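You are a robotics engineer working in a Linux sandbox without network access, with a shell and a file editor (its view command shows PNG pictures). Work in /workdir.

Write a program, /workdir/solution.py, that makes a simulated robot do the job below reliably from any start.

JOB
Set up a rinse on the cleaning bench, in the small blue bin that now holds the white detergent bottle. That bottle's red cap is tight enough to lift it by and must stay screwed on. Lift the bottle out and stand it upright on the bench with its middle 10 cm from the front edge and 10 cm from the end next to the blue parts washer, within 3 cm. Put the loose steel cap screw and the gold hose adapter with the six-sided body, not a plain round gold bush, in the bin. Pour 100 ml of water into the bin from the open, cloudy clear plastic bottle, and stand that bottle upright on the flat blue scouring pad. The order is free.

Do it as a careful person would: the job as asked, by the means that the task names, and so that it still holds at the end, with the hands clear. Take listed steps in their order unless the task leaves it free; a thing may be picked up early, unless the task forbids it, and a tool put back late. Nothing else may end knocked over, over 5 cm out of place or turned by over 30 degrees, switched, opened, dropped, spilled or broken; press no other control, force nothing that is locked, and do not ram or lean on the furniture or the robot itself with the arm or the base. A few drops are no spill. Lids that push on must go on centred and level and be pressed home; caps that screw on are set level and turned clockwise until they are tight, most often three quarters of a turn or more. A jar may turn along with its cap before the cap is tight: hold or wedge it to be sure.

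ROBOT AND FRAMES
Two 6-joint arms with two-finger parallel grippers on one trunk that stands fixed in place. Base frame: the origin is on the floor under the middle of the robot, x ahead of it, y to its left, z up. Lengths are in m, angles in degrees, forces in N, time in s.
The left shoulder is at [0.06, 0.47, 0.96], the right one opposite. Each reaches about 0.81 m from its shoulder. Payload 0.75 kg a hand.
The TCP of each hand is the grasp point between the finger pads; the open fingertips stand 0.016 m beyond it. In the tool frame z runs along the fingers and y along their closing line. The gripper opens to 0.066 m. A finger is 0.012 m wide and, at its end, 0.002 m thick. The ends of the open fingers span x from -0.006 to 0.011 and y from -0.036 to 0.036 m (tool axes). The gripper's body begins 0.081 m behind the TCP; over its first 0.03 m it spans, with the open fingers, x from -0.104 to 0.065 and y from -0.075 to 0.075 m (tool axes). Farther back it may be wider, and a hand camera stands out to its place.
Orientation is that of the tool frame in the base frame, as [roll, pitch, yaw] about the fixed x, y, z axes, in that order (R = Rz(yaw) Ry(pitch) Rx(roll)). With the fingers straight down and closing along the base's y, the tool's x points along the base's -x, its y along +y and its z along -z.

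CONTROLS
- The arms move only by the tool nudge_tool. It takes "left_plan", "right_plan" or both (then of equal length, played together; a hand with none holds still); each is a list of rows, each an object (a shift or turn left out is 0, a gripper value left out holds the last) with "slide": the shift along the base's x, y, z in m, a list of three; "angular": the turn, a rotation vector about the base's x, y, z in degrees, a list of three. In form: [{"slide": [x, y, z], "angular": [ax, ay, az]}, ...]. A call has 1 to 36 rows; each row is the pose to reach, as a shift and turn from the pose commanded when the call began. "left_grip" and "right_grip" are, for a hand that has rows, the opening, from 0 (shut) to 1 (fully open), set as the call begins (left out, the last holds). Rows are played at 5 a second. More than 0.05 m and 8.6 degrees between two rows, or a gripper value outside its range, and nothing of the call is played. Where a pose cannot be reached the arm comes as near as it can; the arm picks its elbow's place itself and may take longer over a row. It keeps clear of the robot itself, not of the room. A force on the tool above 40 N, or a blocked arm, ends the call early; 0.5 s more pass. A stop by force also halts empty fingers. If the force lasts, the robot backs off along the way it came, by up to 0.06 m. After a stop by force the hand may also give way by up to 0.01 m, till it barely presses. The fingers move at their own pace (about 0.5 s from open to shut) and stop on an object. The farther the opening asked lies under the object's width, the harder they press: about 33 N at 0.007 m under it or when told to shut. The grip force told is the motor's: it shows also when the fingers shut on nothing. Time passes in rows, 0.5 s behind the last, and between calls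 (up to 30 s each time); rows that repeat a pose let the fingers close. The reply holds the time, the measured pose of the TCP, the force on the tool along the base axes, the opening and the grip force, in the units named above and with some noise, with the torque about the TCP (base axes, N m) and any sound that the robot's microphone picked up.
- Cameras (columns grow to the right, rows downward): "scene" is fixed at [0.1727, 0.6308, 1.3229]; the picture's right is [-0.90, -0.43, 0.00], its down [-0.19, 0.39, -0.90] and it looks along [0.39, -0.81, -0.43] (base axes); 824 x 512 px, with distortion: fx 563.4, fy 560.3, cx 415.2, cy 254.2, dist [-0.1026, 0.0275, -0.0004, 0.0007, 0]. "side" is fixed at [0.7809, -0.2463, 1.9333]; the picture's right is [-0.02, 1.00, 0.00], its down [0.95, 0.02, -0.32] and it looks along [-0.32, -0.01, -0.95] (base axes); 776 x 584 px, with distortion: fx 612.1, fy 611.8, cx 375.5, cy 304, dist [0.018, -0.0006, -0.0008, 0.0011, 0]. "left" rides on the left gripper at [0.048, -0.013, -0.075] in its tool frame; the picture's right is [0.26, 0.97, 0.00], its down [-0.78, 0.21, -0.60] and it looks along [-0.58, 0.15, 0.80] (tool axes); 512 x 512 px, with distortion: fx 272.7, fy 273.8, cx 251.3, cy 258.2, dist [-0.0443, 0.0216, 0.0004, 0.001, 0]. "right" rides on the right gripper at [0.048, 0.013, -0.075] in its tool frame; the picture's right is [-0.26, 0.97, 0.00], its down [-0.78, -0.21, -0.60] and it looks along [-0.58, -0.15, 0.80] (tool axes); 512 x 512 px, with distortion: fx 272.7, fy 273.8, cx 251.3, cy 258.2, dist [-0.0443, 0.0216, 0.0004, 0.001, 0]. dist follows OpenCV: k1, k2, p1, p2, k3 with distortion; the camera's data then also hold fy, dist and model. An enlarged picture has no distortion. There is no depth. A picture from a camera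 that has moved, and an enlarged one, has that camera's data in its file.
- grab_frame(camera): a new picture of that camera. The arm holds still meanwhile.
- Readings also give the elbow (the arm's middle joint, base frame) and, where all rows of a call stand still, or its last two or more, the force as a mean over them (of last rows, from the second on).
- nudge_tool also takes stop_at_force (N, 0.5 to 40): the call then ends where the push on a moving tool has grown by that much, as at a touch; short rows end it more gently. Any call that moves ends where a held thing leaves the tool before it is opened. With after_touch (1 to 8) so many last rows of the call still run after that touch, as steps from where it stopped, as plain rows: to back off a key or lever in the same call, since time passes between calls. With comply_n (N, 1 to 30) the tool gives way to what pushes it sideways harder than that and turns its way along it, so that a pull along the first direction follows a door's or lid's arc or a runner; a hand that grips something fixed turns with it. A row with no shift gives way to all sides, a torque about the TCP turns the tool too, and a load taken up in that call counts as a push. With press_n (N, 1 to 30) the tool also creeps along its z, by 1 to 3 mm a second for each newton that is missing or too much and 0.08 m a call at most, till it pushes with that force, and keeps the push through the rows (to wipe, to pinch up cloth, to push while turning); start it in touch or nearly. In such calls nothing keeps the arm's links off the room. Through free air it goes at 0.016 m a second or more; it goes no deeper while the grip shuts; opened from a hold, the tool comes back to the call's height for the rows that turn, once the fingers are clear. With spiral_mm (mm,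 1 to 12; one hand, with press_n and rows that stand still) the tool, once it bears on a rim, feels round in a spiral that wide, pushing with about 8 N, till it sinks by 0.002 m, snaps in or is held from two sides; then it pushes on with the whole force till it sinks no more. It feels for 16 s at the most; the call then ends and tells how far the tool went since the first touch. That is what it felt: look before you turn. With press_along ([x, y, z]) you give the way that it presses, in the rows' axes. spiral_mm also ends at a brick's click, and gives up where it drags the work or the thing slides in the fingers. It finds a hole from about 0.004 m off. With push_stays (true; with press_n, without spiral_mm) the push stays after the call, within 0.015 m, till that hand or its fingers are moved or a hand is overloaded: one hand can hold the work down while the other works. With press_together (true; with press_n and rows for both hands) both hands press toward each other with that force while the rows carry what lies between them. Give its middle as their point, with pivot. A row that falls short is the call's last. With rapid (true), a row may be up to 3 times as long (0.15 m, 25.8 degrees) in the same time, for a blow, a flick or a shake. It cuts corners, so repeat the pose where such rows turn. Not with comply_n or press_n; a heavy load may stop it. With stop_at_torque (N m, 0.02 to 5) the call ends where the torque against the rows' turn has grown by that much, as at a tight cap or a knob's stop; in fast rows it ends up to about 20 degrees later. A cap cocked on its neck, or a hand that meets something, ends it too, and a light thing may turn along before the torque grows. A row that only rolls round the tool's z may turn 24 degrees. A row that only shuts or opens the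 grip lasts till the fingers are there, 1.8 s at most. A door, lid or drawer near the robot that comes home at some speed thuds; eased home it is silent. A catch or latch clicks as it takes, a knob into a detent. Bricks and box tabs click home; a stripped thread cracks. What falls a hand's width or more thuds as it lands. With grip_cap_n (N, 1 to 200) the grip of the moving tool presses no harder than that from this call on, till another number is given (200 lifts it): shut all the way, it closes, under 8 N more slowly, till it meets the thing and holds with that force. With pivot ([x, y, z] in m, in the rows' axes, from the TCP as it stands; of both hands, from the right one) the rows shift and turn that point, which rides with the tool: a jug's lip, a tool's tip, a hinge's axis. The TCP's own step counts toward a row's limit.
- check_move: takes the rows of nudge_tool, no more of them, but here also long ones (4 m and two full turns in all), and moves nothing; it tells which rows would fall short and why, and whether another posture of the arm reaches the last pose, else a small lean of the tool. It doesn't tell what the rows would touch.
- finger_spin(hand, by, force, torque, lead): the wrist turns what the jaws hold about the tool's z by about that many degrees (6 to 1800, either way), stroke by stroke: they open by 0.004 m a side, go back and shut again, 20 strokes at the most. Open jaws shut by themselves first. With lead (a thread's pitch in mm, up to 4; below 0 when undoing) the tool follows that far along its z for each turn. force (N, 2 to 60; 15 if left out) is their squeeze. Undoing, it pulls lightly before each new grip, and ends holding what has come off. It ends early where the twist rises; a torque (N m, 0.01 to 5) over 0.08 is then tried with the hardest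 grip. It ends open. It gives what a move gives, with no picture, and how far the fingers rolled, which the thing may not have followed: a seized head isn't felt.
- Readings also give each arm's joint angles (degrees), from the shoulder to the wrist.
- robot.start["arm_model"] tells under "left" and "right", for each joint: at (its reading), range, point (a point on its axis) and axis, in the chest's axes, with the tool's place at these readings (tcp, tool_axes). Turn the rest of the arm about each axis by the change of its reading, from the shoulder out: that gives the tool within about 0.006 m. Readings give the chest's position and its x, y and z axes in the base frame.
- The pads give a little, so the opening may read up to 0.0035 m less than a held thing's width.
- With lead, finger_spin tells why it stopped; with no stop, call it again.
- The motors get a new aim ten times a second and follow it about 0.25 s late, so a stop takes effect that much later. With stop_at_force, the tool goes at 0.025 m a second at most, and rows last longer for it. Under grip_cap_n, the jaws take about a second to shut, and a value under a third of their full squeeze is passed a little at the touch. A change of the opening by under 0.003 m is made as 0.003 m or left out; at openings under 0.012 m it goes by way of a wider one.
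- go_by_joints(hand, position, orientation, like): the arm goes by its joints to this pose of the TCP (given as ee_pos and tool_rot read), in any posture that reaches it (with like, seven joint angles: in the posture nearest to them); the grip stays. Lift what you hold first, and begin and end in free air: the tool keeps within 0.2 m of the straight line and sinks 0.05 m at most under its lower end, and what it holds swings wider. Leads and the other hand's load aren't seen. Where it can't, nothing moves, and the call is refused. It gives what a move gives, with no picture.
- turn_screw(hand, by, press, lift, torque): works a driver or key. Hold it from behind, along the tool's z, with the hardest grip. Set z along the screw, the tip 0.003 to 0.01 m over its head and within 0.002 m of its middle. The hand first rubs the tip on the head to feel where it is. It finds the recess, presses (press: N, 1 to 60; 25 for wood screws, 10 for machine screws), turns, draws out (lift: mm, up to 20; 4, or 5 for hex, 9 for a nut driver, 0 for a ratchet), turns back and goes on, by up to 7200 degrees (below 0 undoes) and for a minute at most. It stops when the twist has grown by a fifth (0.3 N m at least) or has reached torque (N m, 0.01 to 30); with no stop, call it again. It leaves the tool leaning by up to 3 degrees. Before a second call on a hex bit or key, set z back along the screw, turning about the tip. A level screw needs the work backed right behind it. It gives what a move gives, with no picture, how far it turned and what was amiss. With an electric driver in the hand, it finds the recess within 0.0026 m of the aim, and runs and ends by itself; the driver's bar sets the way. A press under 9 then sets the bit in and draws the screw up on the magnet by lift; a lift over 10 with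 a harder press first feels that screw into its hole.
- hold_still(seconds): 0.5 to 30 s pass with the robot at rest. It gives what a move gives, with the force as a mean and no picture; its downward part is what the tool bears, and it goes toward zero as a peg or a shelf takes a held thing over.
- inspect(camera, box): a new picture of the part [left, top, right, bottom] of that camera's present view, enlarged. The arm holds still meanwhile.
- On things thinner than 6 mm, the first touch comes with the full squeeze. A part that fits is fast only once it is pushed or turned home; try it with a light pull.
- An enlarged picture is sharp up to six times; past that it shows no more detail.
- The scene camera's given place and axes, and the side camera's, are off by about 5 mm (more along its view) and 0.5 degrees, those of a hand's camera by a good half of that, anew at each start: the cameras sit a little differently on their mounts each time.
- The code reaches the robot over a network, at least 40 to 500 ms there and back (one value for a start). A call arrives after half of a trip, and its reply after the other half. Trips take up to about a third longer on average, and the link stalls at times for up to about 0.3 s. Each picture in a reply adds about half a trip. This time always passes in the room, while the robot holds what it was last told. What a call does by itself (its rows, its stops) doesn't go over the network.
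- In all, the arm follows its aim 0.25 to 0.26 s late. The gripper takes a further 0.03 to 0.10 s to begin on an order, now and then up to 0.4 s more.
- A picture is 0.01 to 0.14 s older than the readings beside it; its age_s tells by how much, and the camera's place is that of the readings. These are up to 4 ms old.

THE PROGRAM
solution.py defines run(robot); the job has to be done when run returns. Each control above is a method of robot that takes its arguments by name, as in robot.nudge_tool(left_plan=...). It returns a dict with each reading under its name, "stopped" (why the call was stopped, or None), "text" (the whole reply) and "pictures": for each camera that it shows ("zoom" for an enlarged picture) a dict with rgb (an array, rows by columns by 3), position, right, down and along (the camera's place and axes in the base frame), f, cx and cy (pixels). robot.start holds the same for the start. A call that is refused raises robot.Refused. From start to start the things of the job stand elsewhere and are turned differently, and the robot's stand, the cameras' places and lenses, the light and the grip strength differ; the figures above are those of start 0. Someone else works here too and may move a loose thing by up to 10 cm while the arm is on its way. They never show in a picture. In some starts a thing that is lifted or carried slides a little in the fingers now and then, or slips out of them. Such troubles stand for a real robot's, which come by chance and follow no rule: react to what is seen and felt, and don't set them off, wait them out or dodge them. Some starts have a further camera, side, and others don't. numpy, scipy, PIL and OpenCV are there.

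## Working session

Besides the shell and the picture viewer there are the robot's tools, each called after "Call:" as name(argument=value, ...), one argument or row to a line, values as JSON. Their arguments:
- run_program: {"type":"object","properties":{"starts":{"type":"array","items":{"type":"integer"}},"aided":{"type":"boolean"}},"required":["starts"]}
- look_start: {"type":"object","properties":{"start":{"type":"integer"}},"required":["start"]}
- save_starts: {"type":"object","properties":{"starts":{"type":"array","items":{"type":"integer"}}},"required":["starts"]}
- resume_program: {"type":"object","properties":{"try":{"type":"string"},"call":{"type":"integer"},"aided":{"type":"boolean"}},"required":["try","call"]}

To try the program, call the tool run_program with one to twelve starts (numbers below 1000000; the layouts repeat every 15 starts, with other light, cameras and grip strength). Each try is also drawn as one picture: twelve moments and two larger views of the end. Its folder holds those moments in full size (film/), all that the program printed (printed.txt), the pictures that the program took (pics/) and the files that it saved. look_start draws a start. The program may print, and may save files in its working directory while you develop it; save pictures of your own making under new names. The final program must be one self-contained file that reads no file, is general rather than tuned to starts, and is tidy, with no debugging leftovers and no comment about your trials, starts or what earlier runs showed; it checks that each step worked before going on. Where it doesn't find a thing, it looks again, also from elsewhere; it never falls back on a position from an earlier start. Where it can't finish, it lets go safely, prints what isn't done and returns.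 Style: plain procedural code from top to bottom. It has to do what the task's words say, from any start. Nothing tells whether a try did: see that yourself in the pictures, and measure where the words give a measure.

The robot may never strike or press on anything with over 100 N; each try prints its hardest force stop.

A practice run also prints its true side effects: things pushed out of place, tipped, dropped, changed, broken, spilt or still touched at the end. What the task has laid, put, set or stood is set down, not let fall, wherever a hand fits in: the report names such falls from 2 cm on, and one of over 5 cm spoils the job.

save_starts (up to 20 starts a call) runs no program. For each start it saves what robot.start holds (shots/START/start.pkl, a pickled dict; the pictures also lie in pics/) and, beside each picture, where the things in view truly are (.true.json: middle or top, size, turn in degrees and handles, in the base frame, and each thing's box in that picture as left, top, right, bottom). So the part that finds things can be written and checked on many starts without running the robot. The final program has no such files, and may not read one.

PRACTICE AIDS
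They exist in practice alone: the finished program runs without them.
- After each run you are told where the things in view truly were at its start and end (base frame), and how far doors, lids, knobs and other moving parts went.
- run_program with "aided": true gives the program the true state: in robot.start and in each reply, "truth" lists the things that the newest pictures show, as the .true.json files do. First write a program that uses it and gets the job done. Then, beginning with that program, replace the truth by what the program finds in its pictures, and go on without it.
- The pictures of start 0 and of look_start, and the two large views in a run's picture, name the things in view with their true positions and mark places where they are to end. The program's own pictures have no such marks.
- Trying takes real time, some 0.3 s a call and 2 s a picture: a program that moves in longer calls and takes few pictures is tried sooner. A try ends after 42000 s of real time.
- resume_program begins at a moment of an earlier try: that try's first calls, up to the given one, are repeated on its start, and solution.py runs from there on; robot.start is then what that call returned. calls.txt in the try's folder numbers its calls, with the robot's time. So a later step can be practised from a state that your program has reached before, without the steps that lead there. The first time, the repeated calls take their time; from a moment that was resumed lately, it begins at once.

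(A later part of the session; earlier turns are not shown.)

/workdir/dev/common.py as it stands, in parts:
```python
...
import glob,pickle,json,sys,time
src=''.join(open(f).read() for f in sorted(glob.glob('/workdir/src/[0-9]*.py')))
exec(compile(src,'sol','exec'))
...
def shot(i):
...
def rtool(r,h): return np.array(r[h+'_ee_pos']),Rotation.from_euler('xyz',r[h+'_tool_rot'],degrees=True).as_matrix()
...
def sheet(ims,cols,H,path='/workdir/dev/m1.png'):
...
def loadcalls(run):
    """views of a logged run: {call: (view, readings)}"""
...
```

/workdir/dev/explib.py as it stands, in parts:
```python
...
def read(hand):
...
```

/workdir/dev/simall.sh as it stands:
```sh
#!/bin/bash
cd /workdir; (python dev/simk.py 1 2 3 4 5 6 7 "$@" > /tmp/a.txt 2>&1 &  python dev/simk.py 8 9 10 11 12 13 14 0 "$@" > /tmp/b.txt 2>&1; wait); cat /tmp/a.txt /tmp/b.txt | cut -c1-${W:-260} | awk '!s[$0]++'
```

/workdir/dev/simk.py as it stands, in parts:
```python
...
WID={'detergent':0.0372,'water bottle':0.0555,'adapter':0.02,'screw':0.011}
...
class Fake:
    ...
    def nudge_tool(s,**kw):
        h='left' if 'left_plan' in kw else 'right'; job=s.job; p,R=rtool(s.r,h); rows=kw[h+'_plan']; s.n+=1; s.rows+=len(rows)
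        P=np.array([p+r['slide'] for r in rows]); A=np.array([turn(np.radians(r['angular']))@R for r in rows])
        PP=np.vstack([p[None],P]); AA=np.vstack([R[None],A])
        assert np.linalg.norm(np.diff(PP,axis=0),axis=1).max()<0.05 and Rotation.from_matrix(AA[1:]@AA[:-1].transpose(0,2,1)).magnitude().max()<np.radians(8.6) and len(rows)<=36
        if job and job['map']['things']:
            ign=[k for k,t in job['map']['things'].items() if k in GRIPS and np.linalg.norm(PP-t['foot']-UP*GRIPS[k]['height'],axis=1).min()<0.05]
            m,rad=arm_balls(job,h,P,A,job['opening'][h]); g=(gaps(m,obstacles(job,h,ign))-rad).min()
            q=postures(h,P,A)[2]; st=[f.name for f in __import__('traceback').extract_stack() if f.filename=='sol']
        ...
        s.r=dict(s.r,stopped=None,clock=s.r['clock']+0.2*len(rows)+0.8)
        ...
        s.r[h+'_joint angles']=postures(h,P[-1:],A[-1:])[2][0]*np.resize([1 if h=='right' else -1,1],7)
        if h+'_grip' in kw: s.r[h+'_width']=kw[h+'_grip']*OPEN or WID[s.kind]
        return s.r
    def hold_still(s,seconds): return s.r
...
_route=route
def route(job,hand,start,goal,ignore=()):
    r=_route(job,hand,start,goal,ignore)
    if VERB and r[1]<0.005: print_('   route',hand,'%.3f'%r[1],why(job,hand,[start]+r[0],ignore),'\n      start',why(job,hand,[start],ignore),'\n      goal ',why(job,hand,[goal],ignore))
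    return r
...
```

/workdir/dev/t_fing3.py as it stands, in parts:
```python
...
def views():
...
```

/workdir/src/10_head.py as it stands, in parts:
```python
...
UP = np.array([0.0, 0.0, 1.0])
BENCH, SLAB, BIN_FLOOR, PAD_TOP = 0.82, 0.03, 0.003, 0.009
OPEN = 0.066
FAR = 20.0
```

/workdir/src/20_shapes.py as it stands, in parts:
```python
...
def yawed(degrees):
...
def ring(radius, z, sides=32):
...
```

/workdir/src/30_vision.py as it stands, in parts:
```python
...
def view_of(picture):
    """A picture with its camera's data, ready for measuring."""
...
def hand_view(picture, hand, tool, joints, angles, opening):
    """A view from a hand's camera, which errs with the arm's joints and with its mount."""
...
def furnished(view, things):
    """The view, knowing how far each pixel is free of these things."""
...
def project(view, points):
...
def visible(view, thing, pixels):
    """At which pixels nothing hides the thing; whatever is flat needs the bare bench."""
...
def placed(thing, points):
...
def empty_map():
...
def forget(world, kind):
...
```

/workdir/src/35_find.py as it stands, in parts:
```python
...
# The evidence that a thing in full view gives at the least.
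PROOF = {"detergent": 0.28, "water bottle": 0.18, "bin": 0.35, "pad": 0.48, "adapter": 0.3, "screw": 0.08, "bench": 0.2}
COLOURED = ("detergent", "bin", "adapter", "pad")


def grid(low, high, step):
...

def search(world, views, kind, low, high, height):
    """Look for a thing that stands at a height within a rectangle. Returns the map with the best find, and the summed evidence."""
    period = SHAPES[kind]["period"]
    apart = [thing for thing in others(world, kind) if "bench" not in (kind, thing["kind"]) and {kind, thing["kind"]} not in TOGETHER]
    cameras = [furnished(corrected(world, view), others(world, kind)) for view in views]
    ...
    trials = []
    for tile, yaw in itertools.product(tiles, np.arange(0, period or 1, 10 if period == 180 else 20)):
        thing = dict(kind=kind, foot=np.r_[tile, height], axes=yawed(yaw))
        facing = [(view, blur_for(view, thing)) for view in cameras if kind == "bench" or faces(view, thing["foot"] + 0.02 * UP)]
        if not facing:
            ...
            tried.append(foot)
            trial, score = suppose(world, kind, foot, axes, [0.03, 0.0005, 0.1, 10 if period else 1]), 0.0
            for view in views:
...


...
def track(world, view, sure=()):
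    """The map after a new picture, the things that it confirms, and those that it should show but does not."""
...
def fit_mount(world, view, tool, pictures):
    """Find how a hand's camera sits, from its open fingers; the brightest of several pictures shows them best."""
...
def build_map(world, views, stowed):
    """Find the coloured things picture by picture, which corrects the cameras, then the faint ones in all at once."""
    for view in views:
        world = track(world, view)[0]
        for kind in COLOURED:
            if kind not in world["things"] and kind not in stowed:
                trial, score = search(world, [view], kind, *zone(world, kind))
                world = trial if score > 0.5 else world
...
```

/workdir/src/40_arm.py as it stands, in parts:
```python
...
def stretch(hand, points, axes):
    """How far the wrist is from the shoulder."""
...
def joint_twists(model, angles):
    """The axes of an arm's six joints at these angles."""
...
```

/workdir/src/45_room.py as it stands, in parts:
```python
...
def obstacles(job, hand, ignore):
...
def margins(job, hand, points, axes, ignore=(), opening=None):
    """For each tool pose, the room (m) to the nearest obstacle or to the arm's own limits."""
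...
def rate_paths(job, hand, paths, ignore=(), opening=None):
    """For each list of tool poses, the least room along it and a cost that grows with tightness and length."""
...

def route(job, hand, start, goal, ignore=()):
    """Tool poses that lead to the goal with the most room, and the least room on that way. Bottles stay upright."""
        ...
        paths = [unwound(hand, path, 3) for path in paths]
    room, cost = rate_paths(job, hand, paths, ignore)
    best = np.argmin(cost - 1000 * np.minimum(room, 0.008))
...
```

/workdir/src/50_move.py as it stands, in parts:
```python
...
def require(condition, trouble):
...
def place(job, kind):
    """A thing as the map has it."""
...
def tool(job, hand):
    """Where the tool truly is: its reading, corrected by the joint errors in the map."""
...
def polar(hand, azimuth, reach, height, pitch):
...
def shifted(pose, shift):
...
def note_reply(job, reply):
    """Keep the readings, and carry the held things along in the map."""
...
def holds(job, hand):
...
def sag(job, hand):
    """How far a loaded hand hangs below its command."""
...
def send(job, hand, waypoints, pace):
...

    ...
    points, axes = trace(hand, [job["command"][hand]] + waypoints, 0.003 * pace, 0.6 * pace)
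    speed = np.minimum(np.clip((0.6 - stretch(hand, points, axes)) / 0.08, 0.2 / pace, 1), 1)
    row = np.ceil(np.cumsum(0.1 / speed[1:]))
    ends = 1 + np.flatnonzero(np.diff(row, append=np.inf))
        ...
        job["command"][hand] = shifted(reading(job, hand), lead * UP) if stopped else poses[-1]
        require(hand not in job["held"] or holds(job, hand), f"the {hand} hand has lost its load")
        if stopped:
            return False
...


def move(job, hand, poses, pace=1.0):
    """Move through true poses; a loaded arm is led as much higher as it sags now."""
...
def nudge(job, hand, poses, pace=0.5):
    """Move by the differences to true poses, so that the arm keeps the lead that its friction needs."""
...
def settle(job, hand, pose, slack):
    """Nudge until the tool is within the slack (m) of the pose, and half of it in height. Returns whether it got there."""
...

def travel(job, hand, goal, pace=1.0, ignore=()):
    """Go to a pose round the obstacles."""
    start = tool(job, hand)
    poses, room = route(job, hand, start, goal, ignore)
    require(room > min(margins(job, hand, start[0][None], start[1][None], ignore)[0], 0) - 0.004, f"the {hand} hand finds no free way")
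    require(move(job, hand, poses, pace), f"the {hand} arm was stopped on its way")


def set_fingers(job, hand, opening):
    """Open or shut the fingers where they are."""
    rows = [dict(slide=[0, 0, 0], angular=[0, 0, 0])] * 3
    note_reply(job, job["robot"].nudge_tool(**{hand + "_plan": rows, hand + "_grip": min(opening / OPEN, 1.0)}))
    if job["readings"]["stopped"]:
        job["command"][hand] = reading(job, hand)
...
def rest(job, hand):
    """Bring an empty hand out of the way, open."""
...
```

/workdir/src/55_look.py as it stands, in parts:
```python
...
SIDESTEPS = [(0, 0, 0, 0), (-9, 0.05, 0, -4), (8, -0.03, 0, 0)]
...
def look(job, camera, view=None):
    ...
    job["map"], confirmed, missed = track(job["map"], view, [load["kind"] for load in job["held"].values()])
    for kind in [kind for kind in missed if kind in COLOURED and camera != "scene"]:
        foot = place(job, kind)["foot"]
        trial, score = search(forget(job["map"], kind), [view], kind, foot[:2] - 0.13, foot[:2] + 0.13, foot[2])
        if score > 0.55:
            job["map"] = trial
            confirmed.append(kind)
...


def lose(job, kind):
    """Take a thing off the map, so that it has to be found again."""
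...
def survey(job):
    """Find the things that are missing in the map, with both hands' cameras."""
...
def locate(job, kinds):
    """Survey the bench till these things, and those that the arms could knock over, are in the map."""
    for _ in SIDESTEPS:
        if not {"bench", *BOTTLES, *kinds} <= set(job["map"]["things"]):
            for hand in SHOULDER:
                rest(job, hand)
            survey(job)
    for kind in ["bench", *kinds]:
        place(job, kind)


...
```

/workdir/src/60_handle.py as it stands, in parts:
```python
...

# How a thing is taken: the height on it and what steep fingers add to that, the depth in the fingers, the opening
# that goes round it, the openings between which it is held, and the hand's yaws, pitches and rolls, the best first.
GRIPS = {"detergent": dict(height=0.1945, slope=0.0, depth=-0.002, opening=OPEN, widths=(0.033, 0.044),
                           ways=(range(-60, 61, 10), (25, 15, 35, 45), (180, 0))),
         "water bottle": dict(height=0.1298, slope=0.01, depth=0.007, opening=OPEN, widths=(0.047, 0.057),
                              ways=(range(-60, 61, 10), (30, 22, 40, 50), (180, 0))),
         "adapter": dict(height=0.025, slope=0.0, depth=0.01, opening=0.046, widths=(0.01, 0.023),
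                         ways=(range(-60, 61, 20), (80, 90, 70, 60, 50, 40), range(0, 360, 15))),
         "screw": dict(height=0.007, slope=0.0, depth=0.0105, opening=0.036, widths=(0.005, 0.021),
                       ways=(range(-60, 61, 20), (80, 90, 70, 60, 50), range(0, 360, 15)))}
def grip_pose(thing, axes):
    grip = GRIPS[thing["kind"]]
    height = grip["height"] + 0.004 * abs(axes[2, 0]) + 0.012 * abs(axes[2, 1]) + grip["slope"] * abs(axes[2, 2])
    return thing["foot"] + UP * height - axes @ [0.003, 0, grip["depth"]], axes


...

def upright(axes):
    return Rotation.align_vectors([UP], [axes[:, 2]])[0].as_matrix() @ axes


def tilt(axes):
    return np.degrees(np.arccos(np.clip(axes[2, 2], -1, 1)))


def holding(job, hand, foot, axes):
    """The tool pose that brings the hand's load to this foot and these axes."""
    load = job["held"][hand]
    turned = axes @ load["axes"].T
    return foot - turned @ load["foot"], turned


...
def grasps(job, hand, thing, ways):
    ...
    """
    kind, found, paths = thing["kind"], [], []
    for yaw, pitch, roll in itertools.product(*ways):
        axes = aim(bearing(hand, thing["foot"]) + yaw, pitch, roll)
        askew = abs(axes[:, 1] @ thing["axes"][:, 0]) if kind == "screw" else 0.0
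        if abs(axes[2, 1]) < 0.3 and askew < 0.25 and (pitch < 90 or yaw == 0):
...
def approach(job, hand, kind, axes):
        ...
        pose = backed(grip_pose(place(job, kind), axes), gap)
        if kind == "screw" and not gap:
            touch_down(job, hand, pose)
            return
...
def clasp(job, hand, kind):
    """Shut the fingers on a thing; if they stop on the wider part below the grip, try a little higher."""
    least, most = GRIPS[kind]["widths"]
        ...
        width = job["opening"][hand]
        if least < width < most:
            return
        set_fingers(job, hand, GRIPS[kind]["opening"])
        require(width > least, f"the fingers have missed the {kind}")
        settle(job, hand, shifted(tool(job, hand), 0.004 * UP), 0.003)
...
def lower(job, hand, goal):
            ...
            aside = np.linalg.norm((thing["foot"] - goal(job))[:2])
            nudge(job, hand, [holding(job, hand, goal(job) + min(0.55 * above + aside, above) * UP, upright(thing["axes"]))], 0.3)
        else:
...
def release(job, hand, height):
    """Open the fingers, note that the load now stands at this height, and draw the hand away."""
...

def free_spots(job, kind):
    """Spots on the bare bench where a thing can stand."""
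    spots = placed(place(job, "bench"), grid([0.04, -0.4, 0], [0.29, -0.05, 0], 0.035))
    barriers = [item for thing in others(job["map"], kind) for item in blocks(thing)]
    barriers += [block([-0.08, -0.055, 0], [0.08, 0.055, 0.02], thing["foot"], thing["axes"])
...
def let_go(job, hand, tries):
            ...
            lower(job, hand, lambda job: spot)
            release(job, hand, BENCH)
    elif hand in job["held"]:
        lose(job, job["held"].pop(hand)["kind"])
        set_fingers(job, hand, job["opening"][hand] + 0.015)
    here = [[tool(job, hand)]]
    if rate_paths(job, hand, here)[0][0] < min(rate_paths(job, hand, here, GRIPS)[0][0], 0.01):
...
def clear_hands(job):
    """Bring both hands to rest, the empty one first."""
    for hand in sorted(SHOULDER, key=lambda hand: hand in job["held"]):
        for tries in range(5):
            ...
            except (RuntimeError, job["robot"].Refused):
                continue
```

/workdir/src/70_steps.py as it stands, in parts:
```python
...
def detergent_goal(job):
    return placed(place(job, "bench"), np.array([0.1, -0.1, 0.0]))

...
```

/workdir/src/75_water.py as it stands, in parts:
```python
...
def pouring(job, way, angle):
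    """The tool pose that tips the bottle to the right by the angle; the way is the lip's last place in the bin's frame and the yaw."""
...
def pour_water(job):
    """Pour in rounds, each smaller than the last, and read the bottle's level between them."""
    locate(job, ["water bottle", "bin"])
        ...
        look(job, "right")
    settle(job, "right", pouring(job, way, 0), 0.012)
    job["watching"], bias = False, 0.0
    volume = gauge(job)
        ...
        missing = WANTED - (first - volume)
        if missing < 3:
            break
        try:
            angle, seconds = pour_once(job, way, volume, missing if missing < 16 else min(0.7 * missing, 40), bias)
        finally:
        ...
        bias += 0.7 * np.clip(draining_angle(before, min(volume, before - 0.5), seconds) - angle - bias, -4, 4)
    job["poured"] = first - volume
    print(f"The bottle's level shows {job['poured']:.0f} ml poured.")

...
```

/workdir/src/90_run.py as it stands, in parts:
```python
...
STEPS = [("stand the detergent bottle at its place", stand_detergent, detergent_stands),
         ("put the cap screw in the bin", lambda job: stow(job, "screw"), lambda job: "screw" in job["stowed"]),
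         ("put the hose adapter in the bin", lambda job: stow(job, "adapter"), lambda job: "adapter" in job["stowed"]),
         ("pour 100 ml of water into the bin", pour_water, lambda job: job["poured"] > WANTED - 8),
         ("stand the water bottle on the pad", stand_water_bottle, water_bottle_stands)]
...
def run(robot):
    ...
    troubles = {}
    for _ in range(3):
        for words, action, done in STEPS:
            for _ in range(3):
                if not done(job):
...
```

View /workdir/dev/m1.png

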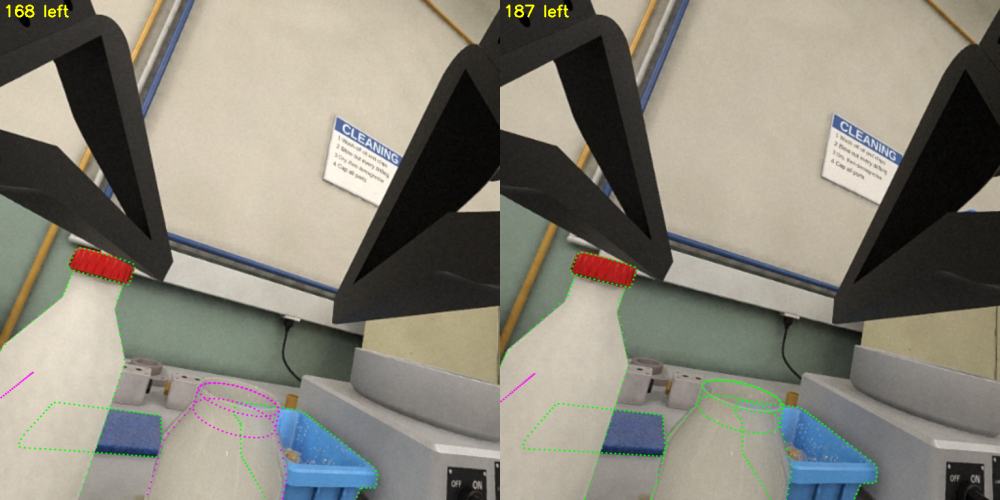

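```bash
cd /workdir; cat dev/sub.py; python - <<'EOF'
import re
def sub(f, a, b, n=1):
    p='/workdir/src/'+f; s=open(p).read(); assert s.count(a)==n, (f, a[:50], s.count(a)); open(p,'w').write(s.replace(a,b))

# --- finding
sub('35_find.py', '"water bottle": 0.18', '"water bottle": 0.13')
sub('35_find.py', '''def search(world, views, kind, low, high, height):''', '''def stances(kind, toppled):
    """The ways in which a thing can rest, also toppled if so wished: its axes, and how high its foot is then."""
    period = SHAPES[kind]["period"]
    found = [(yawed(yaw), 0.0) for yaw in np.arange(0, period or 1, 10 if period == 180 else 20)]
    if toppled and kind == "adapter":
        found += [(Rotation.from_euler("ZYZ", [yaw, 100, 30], degrees=True).as_matrix(), 0.015) for yaw in range(0, 360, 20)]
    return found


def search(world, views, kind, low, high, height):''')
sub('35_find.py', '''    period = SHAPES[kind]["period"]
    apart = [''', '''    apart = [''')
sub('35_find.py', '''    for tile, yaw in itertools.product(tiles, np.arange(0, period or 1, 10 if period == 180 else 20)):
        thing = dict(kind=kind, foot=np.r_[tile, height], axes=yawed(yaw))
''', '''    for tile, (axes, rise) in itertools.product(tiles, stances(kind, toppled=len(views) > 1)):
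        thing = dict(kind=kind, foot=np.r_[tile, height + rise], axes=axes)
''')
sub('35_find.py', '''[0.03, 0.0005, 0.1, 10 if period else 1])''', '''[0.03, 0.0005, 0.1, 10 if SHAPES[kind]["period"] else 1])''')
sub('35_find.py', '''    """Find the coloured things picture by picture, which corrects the cameras, then the faint ones in all at once."""
    for view in views:
        world = track(world, view)[0]
        for kind in COLOURED:
            if kind not in world["things"] and kind not in stowed:
''', '''    """Find the large coloured things picture by picture, which corrects the cameras, then the others in all at once."""
    for view in views:
        world = track(world, view)[0]
        for kind in ("detergent", "bin", "pad"):
            if kind not in world["things"]:
''')
sub('35_find.py', '''COLOURED = ("detergent", "bin", "adapter", "pad")\n''', '')

# --- moving
sub('50_move.py', '''    speed = np.minimum(np.clip((0.6 - stretch(hand, points, axes)) / 0.08, 0.2 / pace, 1), 1)
''', '''    speed = np.minimum(np.maximum((0.59 - stretch(hand, points, axes)) / 0.12, 0.13 / pace), 1)
''')
sub('50_move.py', '''        require(hand not in job["held"] or holds(job, hand), f"the {hand} hand has lost its load")
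''', '''        if hand in job["held"] and (stopped or job["readings"][hand + "_finger_force"] < 3):
            note_reply(job, job["robot"].hold_still(seconds=1))
        require(hand not in job["held"] or holds(job, hand), f"the {hand} hand has lost its load")
''')
sub('50_move.py', '''    """Go to a pose round the obstacles."""
    start = tool(job, hand)
    poses, room = route(job, hand, start, goal, ignore)
    require(room > min(margins(job, hand, start[0][None], start[1][None], ignore)[0], 0) - 0.004, f"the {hand} hand finds no free way")
    require(move(job, hand, poses, pace), f"the {hand} arm was stopped on its way")


def set_fingers(job, hand, opening):
    """Open or shut the fingers where they are."""
    rows = [dict(slide=[0, 0, 0], angular=[0, 0, 0])] * 3
    note_reply(job, job["robot"].nudge_tool(**{hand + "_plan": rows, hand + "_grip": min(opening / OPEN, 1.0)}))
''', '''    """Go to a pose round the obstacles. A stop lets the arm sag: it then rises again and tries once more, slowly."""
    for pace in (pace, 0.25):
        start = tool(job, hand)
        poses, room = route(job, hand, start, goal)
        require(room > min(margins(job, hand, start[0][None], start[1][None])[0], 0) - 0.004, f"the {hand} hand finds no free way")
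        if move(job, hand, poses, pace):
            return
        nudge(job, hand, [shifted(tool(job, hand), (sag(job, hand) + 0.01) * UP)], 0.2)
    raise RuntimeError(f"the {hand} arm was stopped on its way")


def set_fingers(job, hand, opening, force=FULL_FORCE):
    """Open or shut the fingers where they are; they press no harder than the force (N)."""
    rows = [dict(slide=[0, 0, 0], angular=[0, 0, 0])] * 3
    note_reply(job, job["robot"].nudge_tool(**{hand + "_plan": rows, hand + "_grip": min(opening / OPEN, 1.0)}, grip_cap_n=force))
''')
sub('50_move.py', 'def travel(job, hand, goal, pace=1.0, ignore=()):', 'def travel(job, hand, goal, pace=1.0):')
sub('10_head.py', 'OPEN = 0.066\n', 'OPEN, FULL_FORCE = 0.066, 200\n')
sub('45_room.py', 'def route(job, hand, start, goal, ignore=()):', 'def route(job, hand, start, goal):')
sub('45_room.py', 'room, cost = rate_paths(job, hand, paths, ignore)', 'room, cost = rate_paths(job, hand, paths)')

# --- looking
sub('55_look.py', '''    for kind in [kind for kind in missed if kind in COLOURED and camera != "scene"]:
        foot = place(job, kind)["foot"]
        trial, score = search(forget(job["map"], kind), [view], kind, foot[:2] - 0.13, foot[:2] + 0.13, foot[2])
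        if score > 0.55:
''', '''    for kind in [kind for kind in missed if kind in ("detergent", "bin", "adapter", "pad") and camera != "scene"]:
        spot = place(job, kind)["foot"][:2]
        trial, score = search(forget(job["map"], kind), [view], kind, spot - 0.13, spot + 0.13, BENCH)
        if score > 0.3 and score > 0.55 * trial["things"][kind]["seen"]:
''')
sub('55_look.py', '''    for _ in SIDESTEPS:
        if not {"bench", *BOTTLES, *kinds} <= set(job["map"]["things"]):
            for hand in SHOULDER:
                rest(job, hand)
            survey(job)
''', '''    wanted = {"bench", *BOTTLES, *kinds} - job["not found"]
    for _ in SIDESTEPS:
        if wanted - set(job["map"]["things"]):
            for hand in SHOULDER:
                rest(job, hand)
            survey(job)
    job["not found"] |= wanted - set(job["map"]["things"])
''')
sub('90_run.py', '''    for _ in range(3):
        for words, action, done in STEPS:''', '''    for _ in range(3):
        job["not found"] = set()
        for words, action, done in STEPS:''')

# --- handling
sub('60_handle.py', '''# How a thing is taken: the height on it and what steep fingers add to that, the depth in the fingers, the opening
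# that goes round it, the openings between which it is held, and the hand's yaws, pitches and rolls, the best first.''',
'''# How a thing is taken: the height on it and what steep fingers add to that, the depth in the fingers, the opening that
# goes round it, the openings between which it is held, the force that it is carried with, and the hand's yaws, pitches
# and rolls, the best first.''')
sub('60_handle.py', 'widths=(0.033, 0.044),', 'widths=(0.033, 0.044), force=16,')
sub('60_handle.py', 'widths=(0.047, 0.057),', 'widths=(0.047, 0.057), force=11,')
sub('60_handle.py', 'widths=(0.01, 0.023),', 'widths=(0.01, 0.023), force=11,')
sub('60_handle.py', 'widths=(0.005, 0.021),', 'widths=(0.005, 0.021), force=11,')
sub('60_handle.py', '''    height = grip["height"] + 0.004 * abs(axes[2, 0]) + 0.012 * abs(axes[2, 1]) + grip["slope"] * abs(axes[2, 2])
    return thing["foot"] + UP * height - axes @ [0.003, 0, grip["depth"]], axes
''', '''    rise = 0.004 * abs(axes[2, 0]) + 0.012 * abs(axes[2, 1]) + grip["slope"] * abs(axes[2, 2])
    return thing["foot"] + grip["height"] * resting(thing)[:, 2] + rise * UP - axes @ [0.003, 0, grip["depth"]], axes
''')
sub('60_handle.py', '''def upright(axes):
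    return Rotation.align_vectors([UP], [axes[:, 2]])[0].as_matrix() @ axes


def tilt(axes):
    return np.degrees(np.arccos(np.clip(axes[2, 2], -1, 1)))
''', '''def tilt(axes):
    return np.degrees(np.arccos(np.clip(axes[2, 2], -1, 1)))


def resting(thing):
    """The axes with which a thing comes to rest: upright, but for an adapter that lies."""
    if thing["kind"] == "adapter" and tilt(thing["axes"]) > 60:
        return thing["axes"]
    return Rotation.align_vectors([UP], [thing["axes"][:, 2]])[0].as_matrix() @ thing["axes"]
''')
sub('60_handle.py', 'upright(thing["axes"])', 'resting(thing)', 3)
sub('60_handle.py', '''    kind, found, paths = thing["kind"], [], []
    for yaw''', '''    kind, found, paths = thing["kind"], [], []
    lengthwise = resting(thing)[:, 0 if kind == "screw" else 2] * [1, 1, 0]
    for yaw''')
sub('60_handle.py', '''abs(axes[:, 1] @ thing["axes"][:, 0]) if kind == "screw" else 0.0''', '''abs(axes[:, 1] @ lengthwise)''')
sub('60_handle.py', '''        if kind == "screw" and not gap:
''', '''        if not gap and (pose[0] + 0.016 * axes[:, 2])[2] < BENCH + 0.012:
''')
sub('60_handle.py', '''    """Shut the fingers on a thing; if they stop on the wider part below the grip, try a little higher."""''',
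 '''    """Shut the fingers on a thing and ease them to a light hold; if they stop on the wider part below the grip, try a little higher."""''')
sub('60_handle.py', '''        if least < width < most:
            return
''', '''        if least < width < most:
            set_fingers(job, hand, 0.0, GRIPS[kind]["force"])
            return
''')
sub('60_handle.py', '''def free_spots(job, kind):
    """Spots on the bare bench where a thing can stand."""
    spots = placed(place(job, "bench"), grid([0.04, -0.4, 0], [0.29, -0.05, 0], 0.035))
''', '''def on_bench(job, points):
    """Spots on the bench top, given from its corner."""
    return placed(place(job, "bench"), np.array(points)) * [1, 1, 0] + BENCH * UP


def free_spots(job, kind):
    """Spots on the bare bench where a thing can stand."""
    spots = on_bench(job, grid([0.04, -0.4, 0], [0.29, -0.05, 0], 0.035))
''')
sub('70_steps.py', 'return placed(place(job, "bench"), np.array([0.1, -0.1, 0.0]))', 'return on_bench(job, [0.1, -0.1, 0.0])')
sub('60_handle.py', '''        lose(job, job["held"].pop(hand)["kind"])
        set_fingers(job, hand, job["opening"][hand] + 0.015)
''', '''        release(job, hand, BENCH)
''')
sub('60_handle.py', '''    """Bring both hands to rest, the empty one first."""
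''', '''    """Bring both hands to rest, the empty one first. What has slipped out of them has to be found again."""
    slipped = [load["kind"] for hand, load in job["held"].items() if not holds(job, hand)]
''')
sub('60_handle.py', '''                continue
''', '''                continue
    for kind in slipped:
        lose(job, kind)
''')
EOF
grep -n "COLOURED\|travel(.*ignore\|upright(" src/*.py
```

```text
def sub(path, a, b):
    path='/workdir/'+path; s=open(path).read(); assert s.count(a)==1, (path,a,s.count(a)); open(path,'w').write(s.replace(a,b))
```

```bash
cd /workdir; cat > solution.py <<'EOF'
import numpy as np
from scipy.spatial.transform import Rotation
def run(robot):
    still = [dict(slide=[0, 0, 0], angular=[0, 0, 0])] * 3
    def show(tag, r):
        t = [t for t in robot.grab_frame(camera='right').get('truth') or [] if t['name'] == 'detergent bottle cap']
        R = Rotation.from_euler('xyz', r['right_tool_rot'], degrees=True).as_matrix()
        print(tag, 't', r['clock'], 'z', r['right_ee_pos'][2], 'w', r['right_width'], 'f', r['right_finger_force'], 'cap-tcp', t and ((np.array(t[0]['centre']) - r['right_ee_pos']) * 1000).round(1), r['stopped'])
    show('eased', robot.nudge_tool(right_plan=still, right_grip=0.0, grip_cap_n=10.5))
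    show('lifted', robot.nudge_tool(right_plan=[dict(slide=[0, 0, 0.01 * k], angular=[0, 0, 0]) for k in range(1, 7)]))
    show('held', robot.hold_still(seconds=20))
    show('shaken', robot.nudge_tool(right_plan=[dict(slide=[0, 0, 0.03 * k], angular=[0, 0, 0]) for k in (1, 2, 2, 1, 0, 0)]))
    show('lighter', robot.nudge_tool(right_plan=still, right_grip=0.0, grip_cap_n=7))
    show('held', robot.hold_still(seconds=10))
EOF
```

```text
(no output)
```

Call:
resume_program(
  try="022_start103",
  call=27,
  aided=true,
)

```text
start 103: the program ran to its end; ended at 113 s after 12 calls; force stops 0; side effects: detergent cap is still touched; picture: runs/027_start103/film.png
truly, at the start (base frame, m): detergent bottle middle [0.5, -0.17, 0.918], turned 90.0 degrees; cleaning bench top top [0.46, 0.0, 0.82], turned -90.0 degrees; hose adapter middle [0.345, -0.048, 0.839], turned 142.0 degrees; parts bin middle [0.5, -0.17, 0.85], turned 90.0 degrees; kit screw middle [0.374, -0.127, 0.829], turned 68.0 degrees; catch bottle middle [0.473, -0.023, 0.891], turned -87.0 degrees; scouring pad middle [0.57, 0.122, 0.825], turned 114.0 degrees; detergent bottle cap middle [0.5, -0.17, 1.021], turned 90.0 degrees; ultrasonic bath power switch middle [0.357, -0.3, 0.88], turned to -0.0 degrees (shut 0.0, open 90.0); ultrasonic bath time dial middle [0.357, -0.39, 0.88], turned to -0.0 degrees (shut 0.0, open 120.0); ultrasonic bath start button middle [0.359, -0.46, 0.868], slid to -0.0 (shut 0.0, open 0.004); cleaning bench clean rag drawer middle [0.448, -0.35, 0.696], slid to -0.0 (shut 0.0, open 0.336)
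truly, at the end (base frame, m): detergent bottle middle [0.501, -0.169, 0.971], turned 88.0 degrees; cleaning bench top top [0.46, 0.0, 0.82], turned -90.0 degrees; hose adapter middle [0.345, -0.048, 0.839], turned 142.0 degrees; parts bin middle [0.5, -0.17, 0.85], turned 90.0 degrees; kit screw middle [0.374, -0.127, 0.829], turned 68.0 degrees; catch bottle middle [0.473, -0.023, 0.891], turned -87.0 degrees; scouring pad middle [0.57, 0.122, 0.825], turned 114.0 degrees; detergent bottle cap middle [0.502, -0.167, 1.075], turned 88.0 degrees; ultrasonic bath power switch middle [0.357, -0.3, 0.88], turned to -0.0 degrees (shut 0.0, open 90.0); oily valve block middle [0.71, -0.064, 0.845], turned -95.0 degrees; ultrasonic bath time dial middle [0.357, -0.39, 0.88], turned to -0.0 degrees (shut 0.0, open 120.0); oily valve block middle [0.711, 0.046, 0.845], turned -94.0 degrees; ultrasonic bath start button middle [0.359, -0.46, 0.868], slid to -0.0 (shut 0.0, open 0.004); oily bush middle [0.771, -0.341, 0.835], turned -93.0 degrees; cleaning bench clean rag drawer middle [0.448, -0.35, 0.696], slid to -0.0 (shut 0.0, open 0.336); oily bush middle [0.77, -0.399, 0.835], turned -75.0 degrees
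truly, parts that move: ultrasonic bath power switch turns from 0 (shut) to 90 (open) degrees: -0 at the start, -0 to -0 on the way, -0 at the end; ultrasonic bath time dial turns from 0 (shut) to 120 (open) degrees: -0 at the start, -0 to -0 on the way, -0 at the end; ultrasonic bath start button slides from 0 (shut) to 4 (open) mm: -0 at the start, -0 to -0 on the way, -0 at the end; cleaning bench clean rag drawer slides from 0 (shut) to 336 (open) mm: -0 at the start, -0 to -0 on the way, -0 at the end
eased t 75.3 z 1.0081 w 0.036 f 11.7 cap-tcp [-1.7  4.2 13.9] None
lifted t 77.4 z 1.0386 w 0.036 f 12.1 cap-tcp [-2.   2.8 13.4] None
held t 98.2 z 1.0481 w 0.036 f 11.7 cap-tcp [-1.6  2.3 12.9] None
shaken t 100.3 z 1.0669 w 0.036 f 11.7 cap-tcp [-1.8  2.6 12.1] None
lighter t 101.8 z 1.0653 w 0.036 f 7.4 cap-tcp [-1.6  2.3 12.7] None
held t 112.7 z 1.0618 w 0.036 f 6.0 cap-tcp [-2.3  2.6 13.2] None
```

```bash
cd /workdir; for r in runs/020_start? runs/022_start10[123]; do echo "$r: $(grep -E "^[0-9]+ (gauge|pour_once)" $r/dev.txt | sed -e 's/ \[.*//' -e 's/^[0-9]* gauge //' -e 's/^[0-9]* pour_once from [0-9.]* /(/' -e 's/ s$/)/' -e 's/ ml//' -e 's/ -> tilt//' | tr '\n' ' ')"; done
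```

```text
runs/020_start1: 178.3 (want 55.0 bias 0.00 87.98 for 4.0) 87.1 (want 8.7 bias 2.29 87.43 for 4.1) 77.3 
runs/020_start3: 152.7 (want 55.0 bias 0.00 88.99 for 5.8) 89.9 (want 27.9 bias 0.35 91.75 for 5.0) 68.5 (want 15.7 bias -0.42 92.32 for 7.5) 55.9 
runs/020_start4: 155.1 (want 55.0 bias 0.00 88.60 for 6.5) 91.7 (want 27.5 bias 0.45 90.66 for 7.7) 65.2 (want 10.1 bias 0.20 91.27 for 7.4) 57.7 
runs/020_start7: 187.2 (want 55.0 bias 0.00 86.05 for 5.9) 122.0 (want 26.1 bias 0.49 87.68 for 6.9) 94.1 (want 6.9 bias 0.54 88.10 for 4.1) 90.8 
runs/022_start101: 154.2 (want 40.0 bias 0.00 87.68 for 4.3) 90.7 (want 25.5 bias 1.63 90.13 for 4.1) 57.2 
runs/022_start102: 189.2 (want 40.0 bias 0.00 83.99 for 5.5) 148.3 (want 40.0 bias -0.17 87.12 for 6.9) 101.2 (want 12.0 bias 0.22 87.38 for 8.3) 93.9 (want 4.7 bias -0.38 87.34 for 10.8) 91.2 
runs/022_start103: 150.2 (want 40.0 bias 0.00 87.95 for 4.3) 110.7 (want 40.0 bias -0.32 92.32 for 3.9) 69.0 (want 13.2 bias -0.49 93.34 for 3.1) 52.6 
```

```bash
cd /workdir; python - <<'EOF'
def sub(f, a, b, n=1):
    p='/workdir/'+f; s=open(p).read(); assert s.count(a)==n, (f, a[:50], s.count(a)); open(p,'w').write(s.replace(a,b))
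sub('src/60_handle.py','force=16,','force=14,')
sub('src/60_handle.py','force=11,','force=10,',3)
sub('src/75_water.py','''    settle(job, "right", pouring(job, way, 0), 0.012)
''','''    set_fingers(job, "right", 0.0)
    settle(job, "right", pouring(job, way, 0), 0.012)
''')
sub('src/75_water.py','if missing < 3:','if missing < 4.5:')
sub('src/75_water.py','volume, missing if missing < 16 else','volume, missing + 2 if missing < 16 else')
sub('src/75_water.py','''    job["poured"] = first - volume
''','''    set_fingers(job, "right", 0.0, GRIPS["water bottle"]["force"])
    job["poured"] = first - volume
''')
sub('src/75_water.py','''"""Pour in rounds, each smaller than the last, and read the bottle's level between them."""''','''"""Pour in rounds with a firm grip, each smaller than the last, and read the bottle's level between them."""''')
sub('dev/simk.py','''def route(job,hand,start,goal,ignore=()):
    r=_route(job,hand,start,goal,ignore)''','''def route(job,hand,start,goal,ignore=()):
    r=_route(job,hand,start,goal)''')
sub('dev/simk.py','''        if h+'_grip' in kw: s.r[h+'_width']=kw[h+'_grip']*OPEN or WID[s.kind]''','''        if h+'_grip' in kw: s.r[h+'_width']=kw[h+'_grip']*OPEN or WID[s.kind]; s.r[h+'_finger_force']=10''')
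EOF
cat dev/simall.sh; cat > dev/t_survey.py <<'EOF'
# first survey of logged runs with the present code, against the logged result
exec(open('/workdir/dev/common.py').read())
for run in sys.argv[1:]:
    D,start,V,get=loadcalls(run); t0=time.time()
    ns=[n for n in sorted(V) if V[n][0]!='scene'][:6]; views=[get(n)[0] for n in ns]; w=empty_map()
    for h,vs in (('right',views[:3]),('left',views[3:])):
        first=rtool(start,h); v=hand_view(start['pictures'][h],h,first,joint_twists(start['arm_model'][h],V[ns[2 if h=='right' else 5]][2][h+'_joint angles']),start[h+'_joint angles'],OPEN)
        w=fit_mount(w,v,first,[s['rgb'] for s in vs]+[v['rgb']])
    S=[]; _s=globals().setdefault('_search0',search)
    def search(w,vs,k,*a):
        r=_s(w,vs,k,*a); S.append('%s%d:%.2f'%(k[:3],len(vs),r[1])); return r
    w=build_map(w,views,{})
    ref=[m for m in D['marks'] if m[0]>ns[-1]][3][2]
    print(run,' '.join(S[-5:]),'|',' '.join('%s %.0f t%.0f'%(k[:3],1000*np.linalg.norm(t['foot']-ref[k]['foot']),tilt(t['axes'])) if k in ref else k+'?' for k,t in w['things'].items()),'[%.0fs]'%(time.time()-t0),flush=True)
EOF
(python dev/t_survey.py 022_start100 022_start101 022_start102 022_start103 021_start0 > dev/o1.txt 2>&1 &  python dev/t_survey.py 020_start1 020_start3 020_start4 020_start7 021_start12 > dev/o2.txt 2>&1; wait); cat dev/o1.txt dev/o2.txt | cut -c1-220
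```

```text
#!/bin/bash
cd /workdir; (python dev/simk.py 1 2 3 4 5 6 7 "$@" > /tmp/a.txt 2>&1 &  python dev/simk.py 8 9 10 11 12 13 14 0 "$@" > /tmp/b.txt 2>&1; wait); cat /tmp/a.txt /tmp/b.txt | cut -c1-${W:-260} | awk '!s[$0]++'
022_start100 ben6:2.92 ada6:3.17 wat6:2.08 wat6:0.00 scr6:1.66 | det 2 t0 bin 2 t0 pad? bench? ada 0 t0 water bottle? screw? [66s]
022_start101 ben6:2.93 ada6:4.19 wat6:2.39 wat6:0.08 scr6:2.62 | det 3 t0 bin 2 t0 pad? bench? ada 0 t0 water bottle? screw? [62s]
022_start102 ben6:3.15 ada6:3.95 wat6:2.52 wat6:0.00 scr6:0.45 | det 2 t0 bin 2 t0 pad? bench? ada 2 t0 water bottle? [59s]
022_start103 ben6:2.80 ada6:4.31 wat6:2.57 wat6:0.01 scr6:3.34 | det 4 t0 bin 3 t0 pad? bench? ada 2 t0 water bottle? screw? [57s]
021_start0 ben6:2.68 ada6:3.66 wat6:2.03 wat6:0.07 scr6:2.19 | det 6 t0 bin 6 t0 pad? bench? ada 5 t0 water bottle? screw? [57s]
020_start1 ben6:3.19 ada6:4.23 wat6:2.28 wat6:0.19 scr6:2.23 | det 4 t0 bin 5 t0 pad? bench? ada 4 t0 water bottle? screw? [68s]
020_start3 ben6:2.93 ada6:3.80 wat6:2.20 wat6:0.20 scr6:2.43 | det 4 t0 bin 4 t0 pad? bench? ada 2 t0 water bottle? screw? [64s]
020_start4 ben6:2.68 ada6:3.48 wat6:1.79 wat6:0.00 scr6:1.33 | det 3 t0 bin 3 t0 pad? bench? ada 2 t0 water bottle? screw? [56s]
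020_start7 ben6:2.97 ada6:3.75 wat6:1.68 wat6:0.00 scr6:2.12 | det 5 t0 bin 5 t0 pad? bench? ada 6 t0 water bottle? screw? [59s]
021_start12 ben6:3.15 ada6:3.88 wat6:2.43 wat6:0.00 scr6:0.41 | det 2 t0 bin 3 t0 pad? bench? ada 4 t0 water bottle? [60s]
```

```bash
cd /workdir; grep -E "search screw" runs/022_start102/dev.txt runs/021_start12/dev.txt | cut -c1-150; cat > dev/t_tmp.py <<'EOF'
exec(open('/workdir/dev/common.py').read())
D,start,V,get=loadcalls('022_start102'); T=shot(12)[1]; print({k:t['foot'].round(3).tolist() for k,t in T.items()})
ns=[n for n in sorted(V) if V[n][0]!='scene'][:6]; ims=[]
for n in ns:
    v=get(n)[0]; px=project(v,T['screw']['foot']); im=v['rgb'].copy(); cv2.circle(im,tuple(int(a) for a in px),45,(255,0,255),1); ims.append(im)
sheet(ims,3,380)
EOF
python dev/t_tmp.py
```

```text
runs/022_start102/dev.txt:16 search screw views 6 score 0.47 scr(317,-139,-0|-107|t0) [30.6s]
runs/022_start102/dev.txt:62 search screw views 6 score 0.83 scr(744,-21,0|-104|t0) [27.8s]
runs/022_start102/dev.txt:77 search screw views 6 score 2.43 scr(317,-138,-0|-120|t0) [27.2s]
runs/021_start12/dev.txt:16 search screw views 6 score 0.24 scr(712,85,-0|77|t0) [25.2s]
{'detergent': [0.544, -0.13, 0.823], 'water bottle': [0.504, 0.0, 0.82], 'bin': [0.544, -0.13, 0.82], 'pad': [0.624, 0.09, 0.82], 'adapter': [0.404, -0.107, 0.82], 'screw': [0.316, -0.141, 0.82], 'bench': [0.29, 0.2, 0.82]}
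```

View /workdir/dev/m1.png

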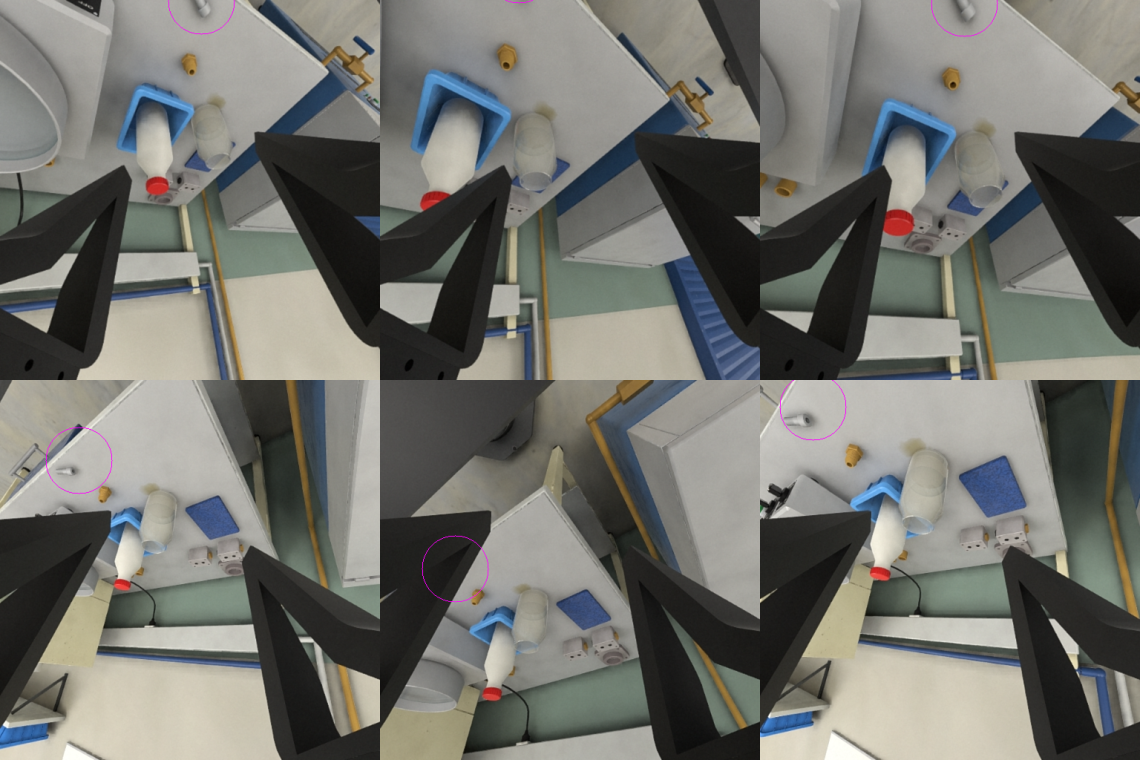

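```bash
cd /workdir; cat > dev/t_cover.py <<'EOF'
exec(open('/workdir/dev/common.py').read())
S=[shot(i) for i in range(15)]
for k in ('screw','adapter','water bottle','bin','pad'):
    L=np.array([T[k]['foot']-T['bench']['foot'] for s,T in S]); print(k,L.min(0)[:2].round(2),L.max(0)[:2].round(2))
s=S[0][0]
def cam(h,spot):
    v=view_of(s['pictures'][h]); p,R=rtool(s,h); P,A=polar(h,*spot)
    pic=dict(s['pictures'][h],position=P+A@R.T@(v['position']-p)); ax=A@R.T@v['axes']; pic.update(right=ax[:,0],down=ax[:,1],along=ax[:,2])
    return hand_view(pic,h,(P,A),np.zeros((6,3,3)),np.zeros(7),OPEN)
def cover(h,spot,k):
    v=cam(h,spot); out=''
    for _,T in S:
        f=furnished(v,[t for t in T.values() if t['kind']!=k]); pts=T[k]['foot']+ring(0.04,0.008,12)
        out+='%d'%min(9,int(10*visible(f,T[k],project(f,pts)[None])[0].mean()))
    return out
if __name__=='__main__':
    for h,spots in (('right',SURVEY['right']+[(45,0.30,1.15,72),(45,0.33,1.14,78),(48,0.36,1.14,80),(45,0.38,1.12,85),(50,0.40,1.11,88),(50,0.34,1.12,80),(45,0.32,1.17,70)]),('left',SURVEY['left'])):
        for sp in spots: print(h,sp,*[k[:3]+' '+cover(h,sp,k) for k in ('screw','adapter','water bottle','bin','pad')])
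EOF
python dev/t_cover.py
```

```text
screw [ 0.02 -0.36] [ 0.17 -0.27]
adapter [ 0.02 -0.35] [ 0.11 -0.14]
water bottle [ 0.13 -0.26] [ 0.24 -0.15]
bin [ 0.17 -0.38] [ 0.29 -0.33]
pad [ 0.25 -0.18] [ 0.37 -0.06]
right (45, 0.36, 1.17, 65) scr 999997579999498 ada 999999799999999 wat 996879978579999 bin 000000200002020 pad 553100650405247
right (55, 0.45, 1.12, 70) scr 599895369999268 ada 999999699999999 wat 998999999899999 bin 404223553125255 pad 942137972644065
right (45, 0.45, 1.11, 80) scr 999997599999499 ada 997999999999999 wat 990729955057997 bin 301212320203232 pad 653302650205258
right (45, 0.3, 1.15, 72) scr 999979997899998 ada 993547945496998 wat 890728917069897 bin 000001000000000 pad 554000550505026
right (45, 0.33, 1.14, 78) scr 997969996579998 ada 990205924254987 wat 990728928069897 bin 000001000000000 pad 554101550505037
right (48, 0.36, 1.14, 80) scr 998979999699999 ada 990204905056998 wat 993879938279999 bin 000001000000000 pad 554005660835047
right (45, 0.38, 1.12, 85) scr 997859995577999 ada 990204903052976 wat 990539928059997 bin 100001000000000 pad 554201650605247
right (50, 0.4, 1.11, 88) scr 997969989579999 ada 992000903035987 wat 994989989399999 bin 000010100011010 pad 754015870835057
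right (50, 0.34, 1.12, 80) scr 997969999589999 ada 992000904035998 wat 994879978479899 bin 000000100001010 pad 554015550735046
right (45, 0.32, 1.17, 70) scr 999999999999998 ada 997989999999999 wat 990738948059898 bin 000000000000000 pad 554001550505037
left (-45, 0.32, 1.17, 60) scr 889999999999999 ada 999549979599999 wat 999999999999999 bin 000000000000000 pad 999999999999999
left (-48, 0.28, 1.12, 85) scr 080050009232002 ada 498894085825424 wat 999999999999999 bin 000000000000000 pad 854959994359999
left (-45, 0.42, 1.12, 55) scr 994755949059799 ada 992000502004957 wat 995999979599999 bin 000000000000000 pad 989999999999999
```

```bash
cd /workdir; cat > dev/t_tmp.py <<'EOF'
exec(open('/workdir/dev/t_cover.py').read().split("if __name__")[0].replace("print(k,L","(k,L"))
for sp in [(45,0.33,1.13,68),(45,0.31,1.14,66),(45,0.30,1.13,64),(48,0.32,1.14,68),(45,0.32,1.15,68),(48,0.30,1.12,62)]:
    print(sp,*[k[:3]+' '+cover('right',sp,k) for k in ('screw','adapter','water bottle')], 'room', min(margins(dict(map=dict(things=T,errors=empty_map()['errors']),held={},opening=dict(left=OPEN,right=OPEN),readings=s,robot=type('R',(),dict(start=s))),'right',*[a[None] for a in polar('right',*np.add(sp,d))])[0] for _,T in S for d in SIDESTEPS).round(3))
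EOF
python dev/t_tmp.py
```

```text
(45, 0.33, 1.13, 68) scr 999999999999998 ada 997989999999999 wat 890618925059896 room 0.054
(45, 0.31, 1.14, 66) scr 999999999999998 ada 998999999999999 wat 890618947059897 room 0.059
(45, 0.3, 1.13, 64) scr 999999999999998 ada 998999999999999 wat 890718947059897 room 0.067
(48, 0.32, 1.14, 68) scr 999999999999998 ada 996759969699999 wat 891858948179899 room 0.054
(45, 0.32, 1.15, 68) scr 999999999999998 ada 998999999999999 wat 890618958059898 room 0.051
(48, 0.3, 1.12, 62) scr 999999999999998 ada 998989999999999 wat 891778947169899 room 0.073
```

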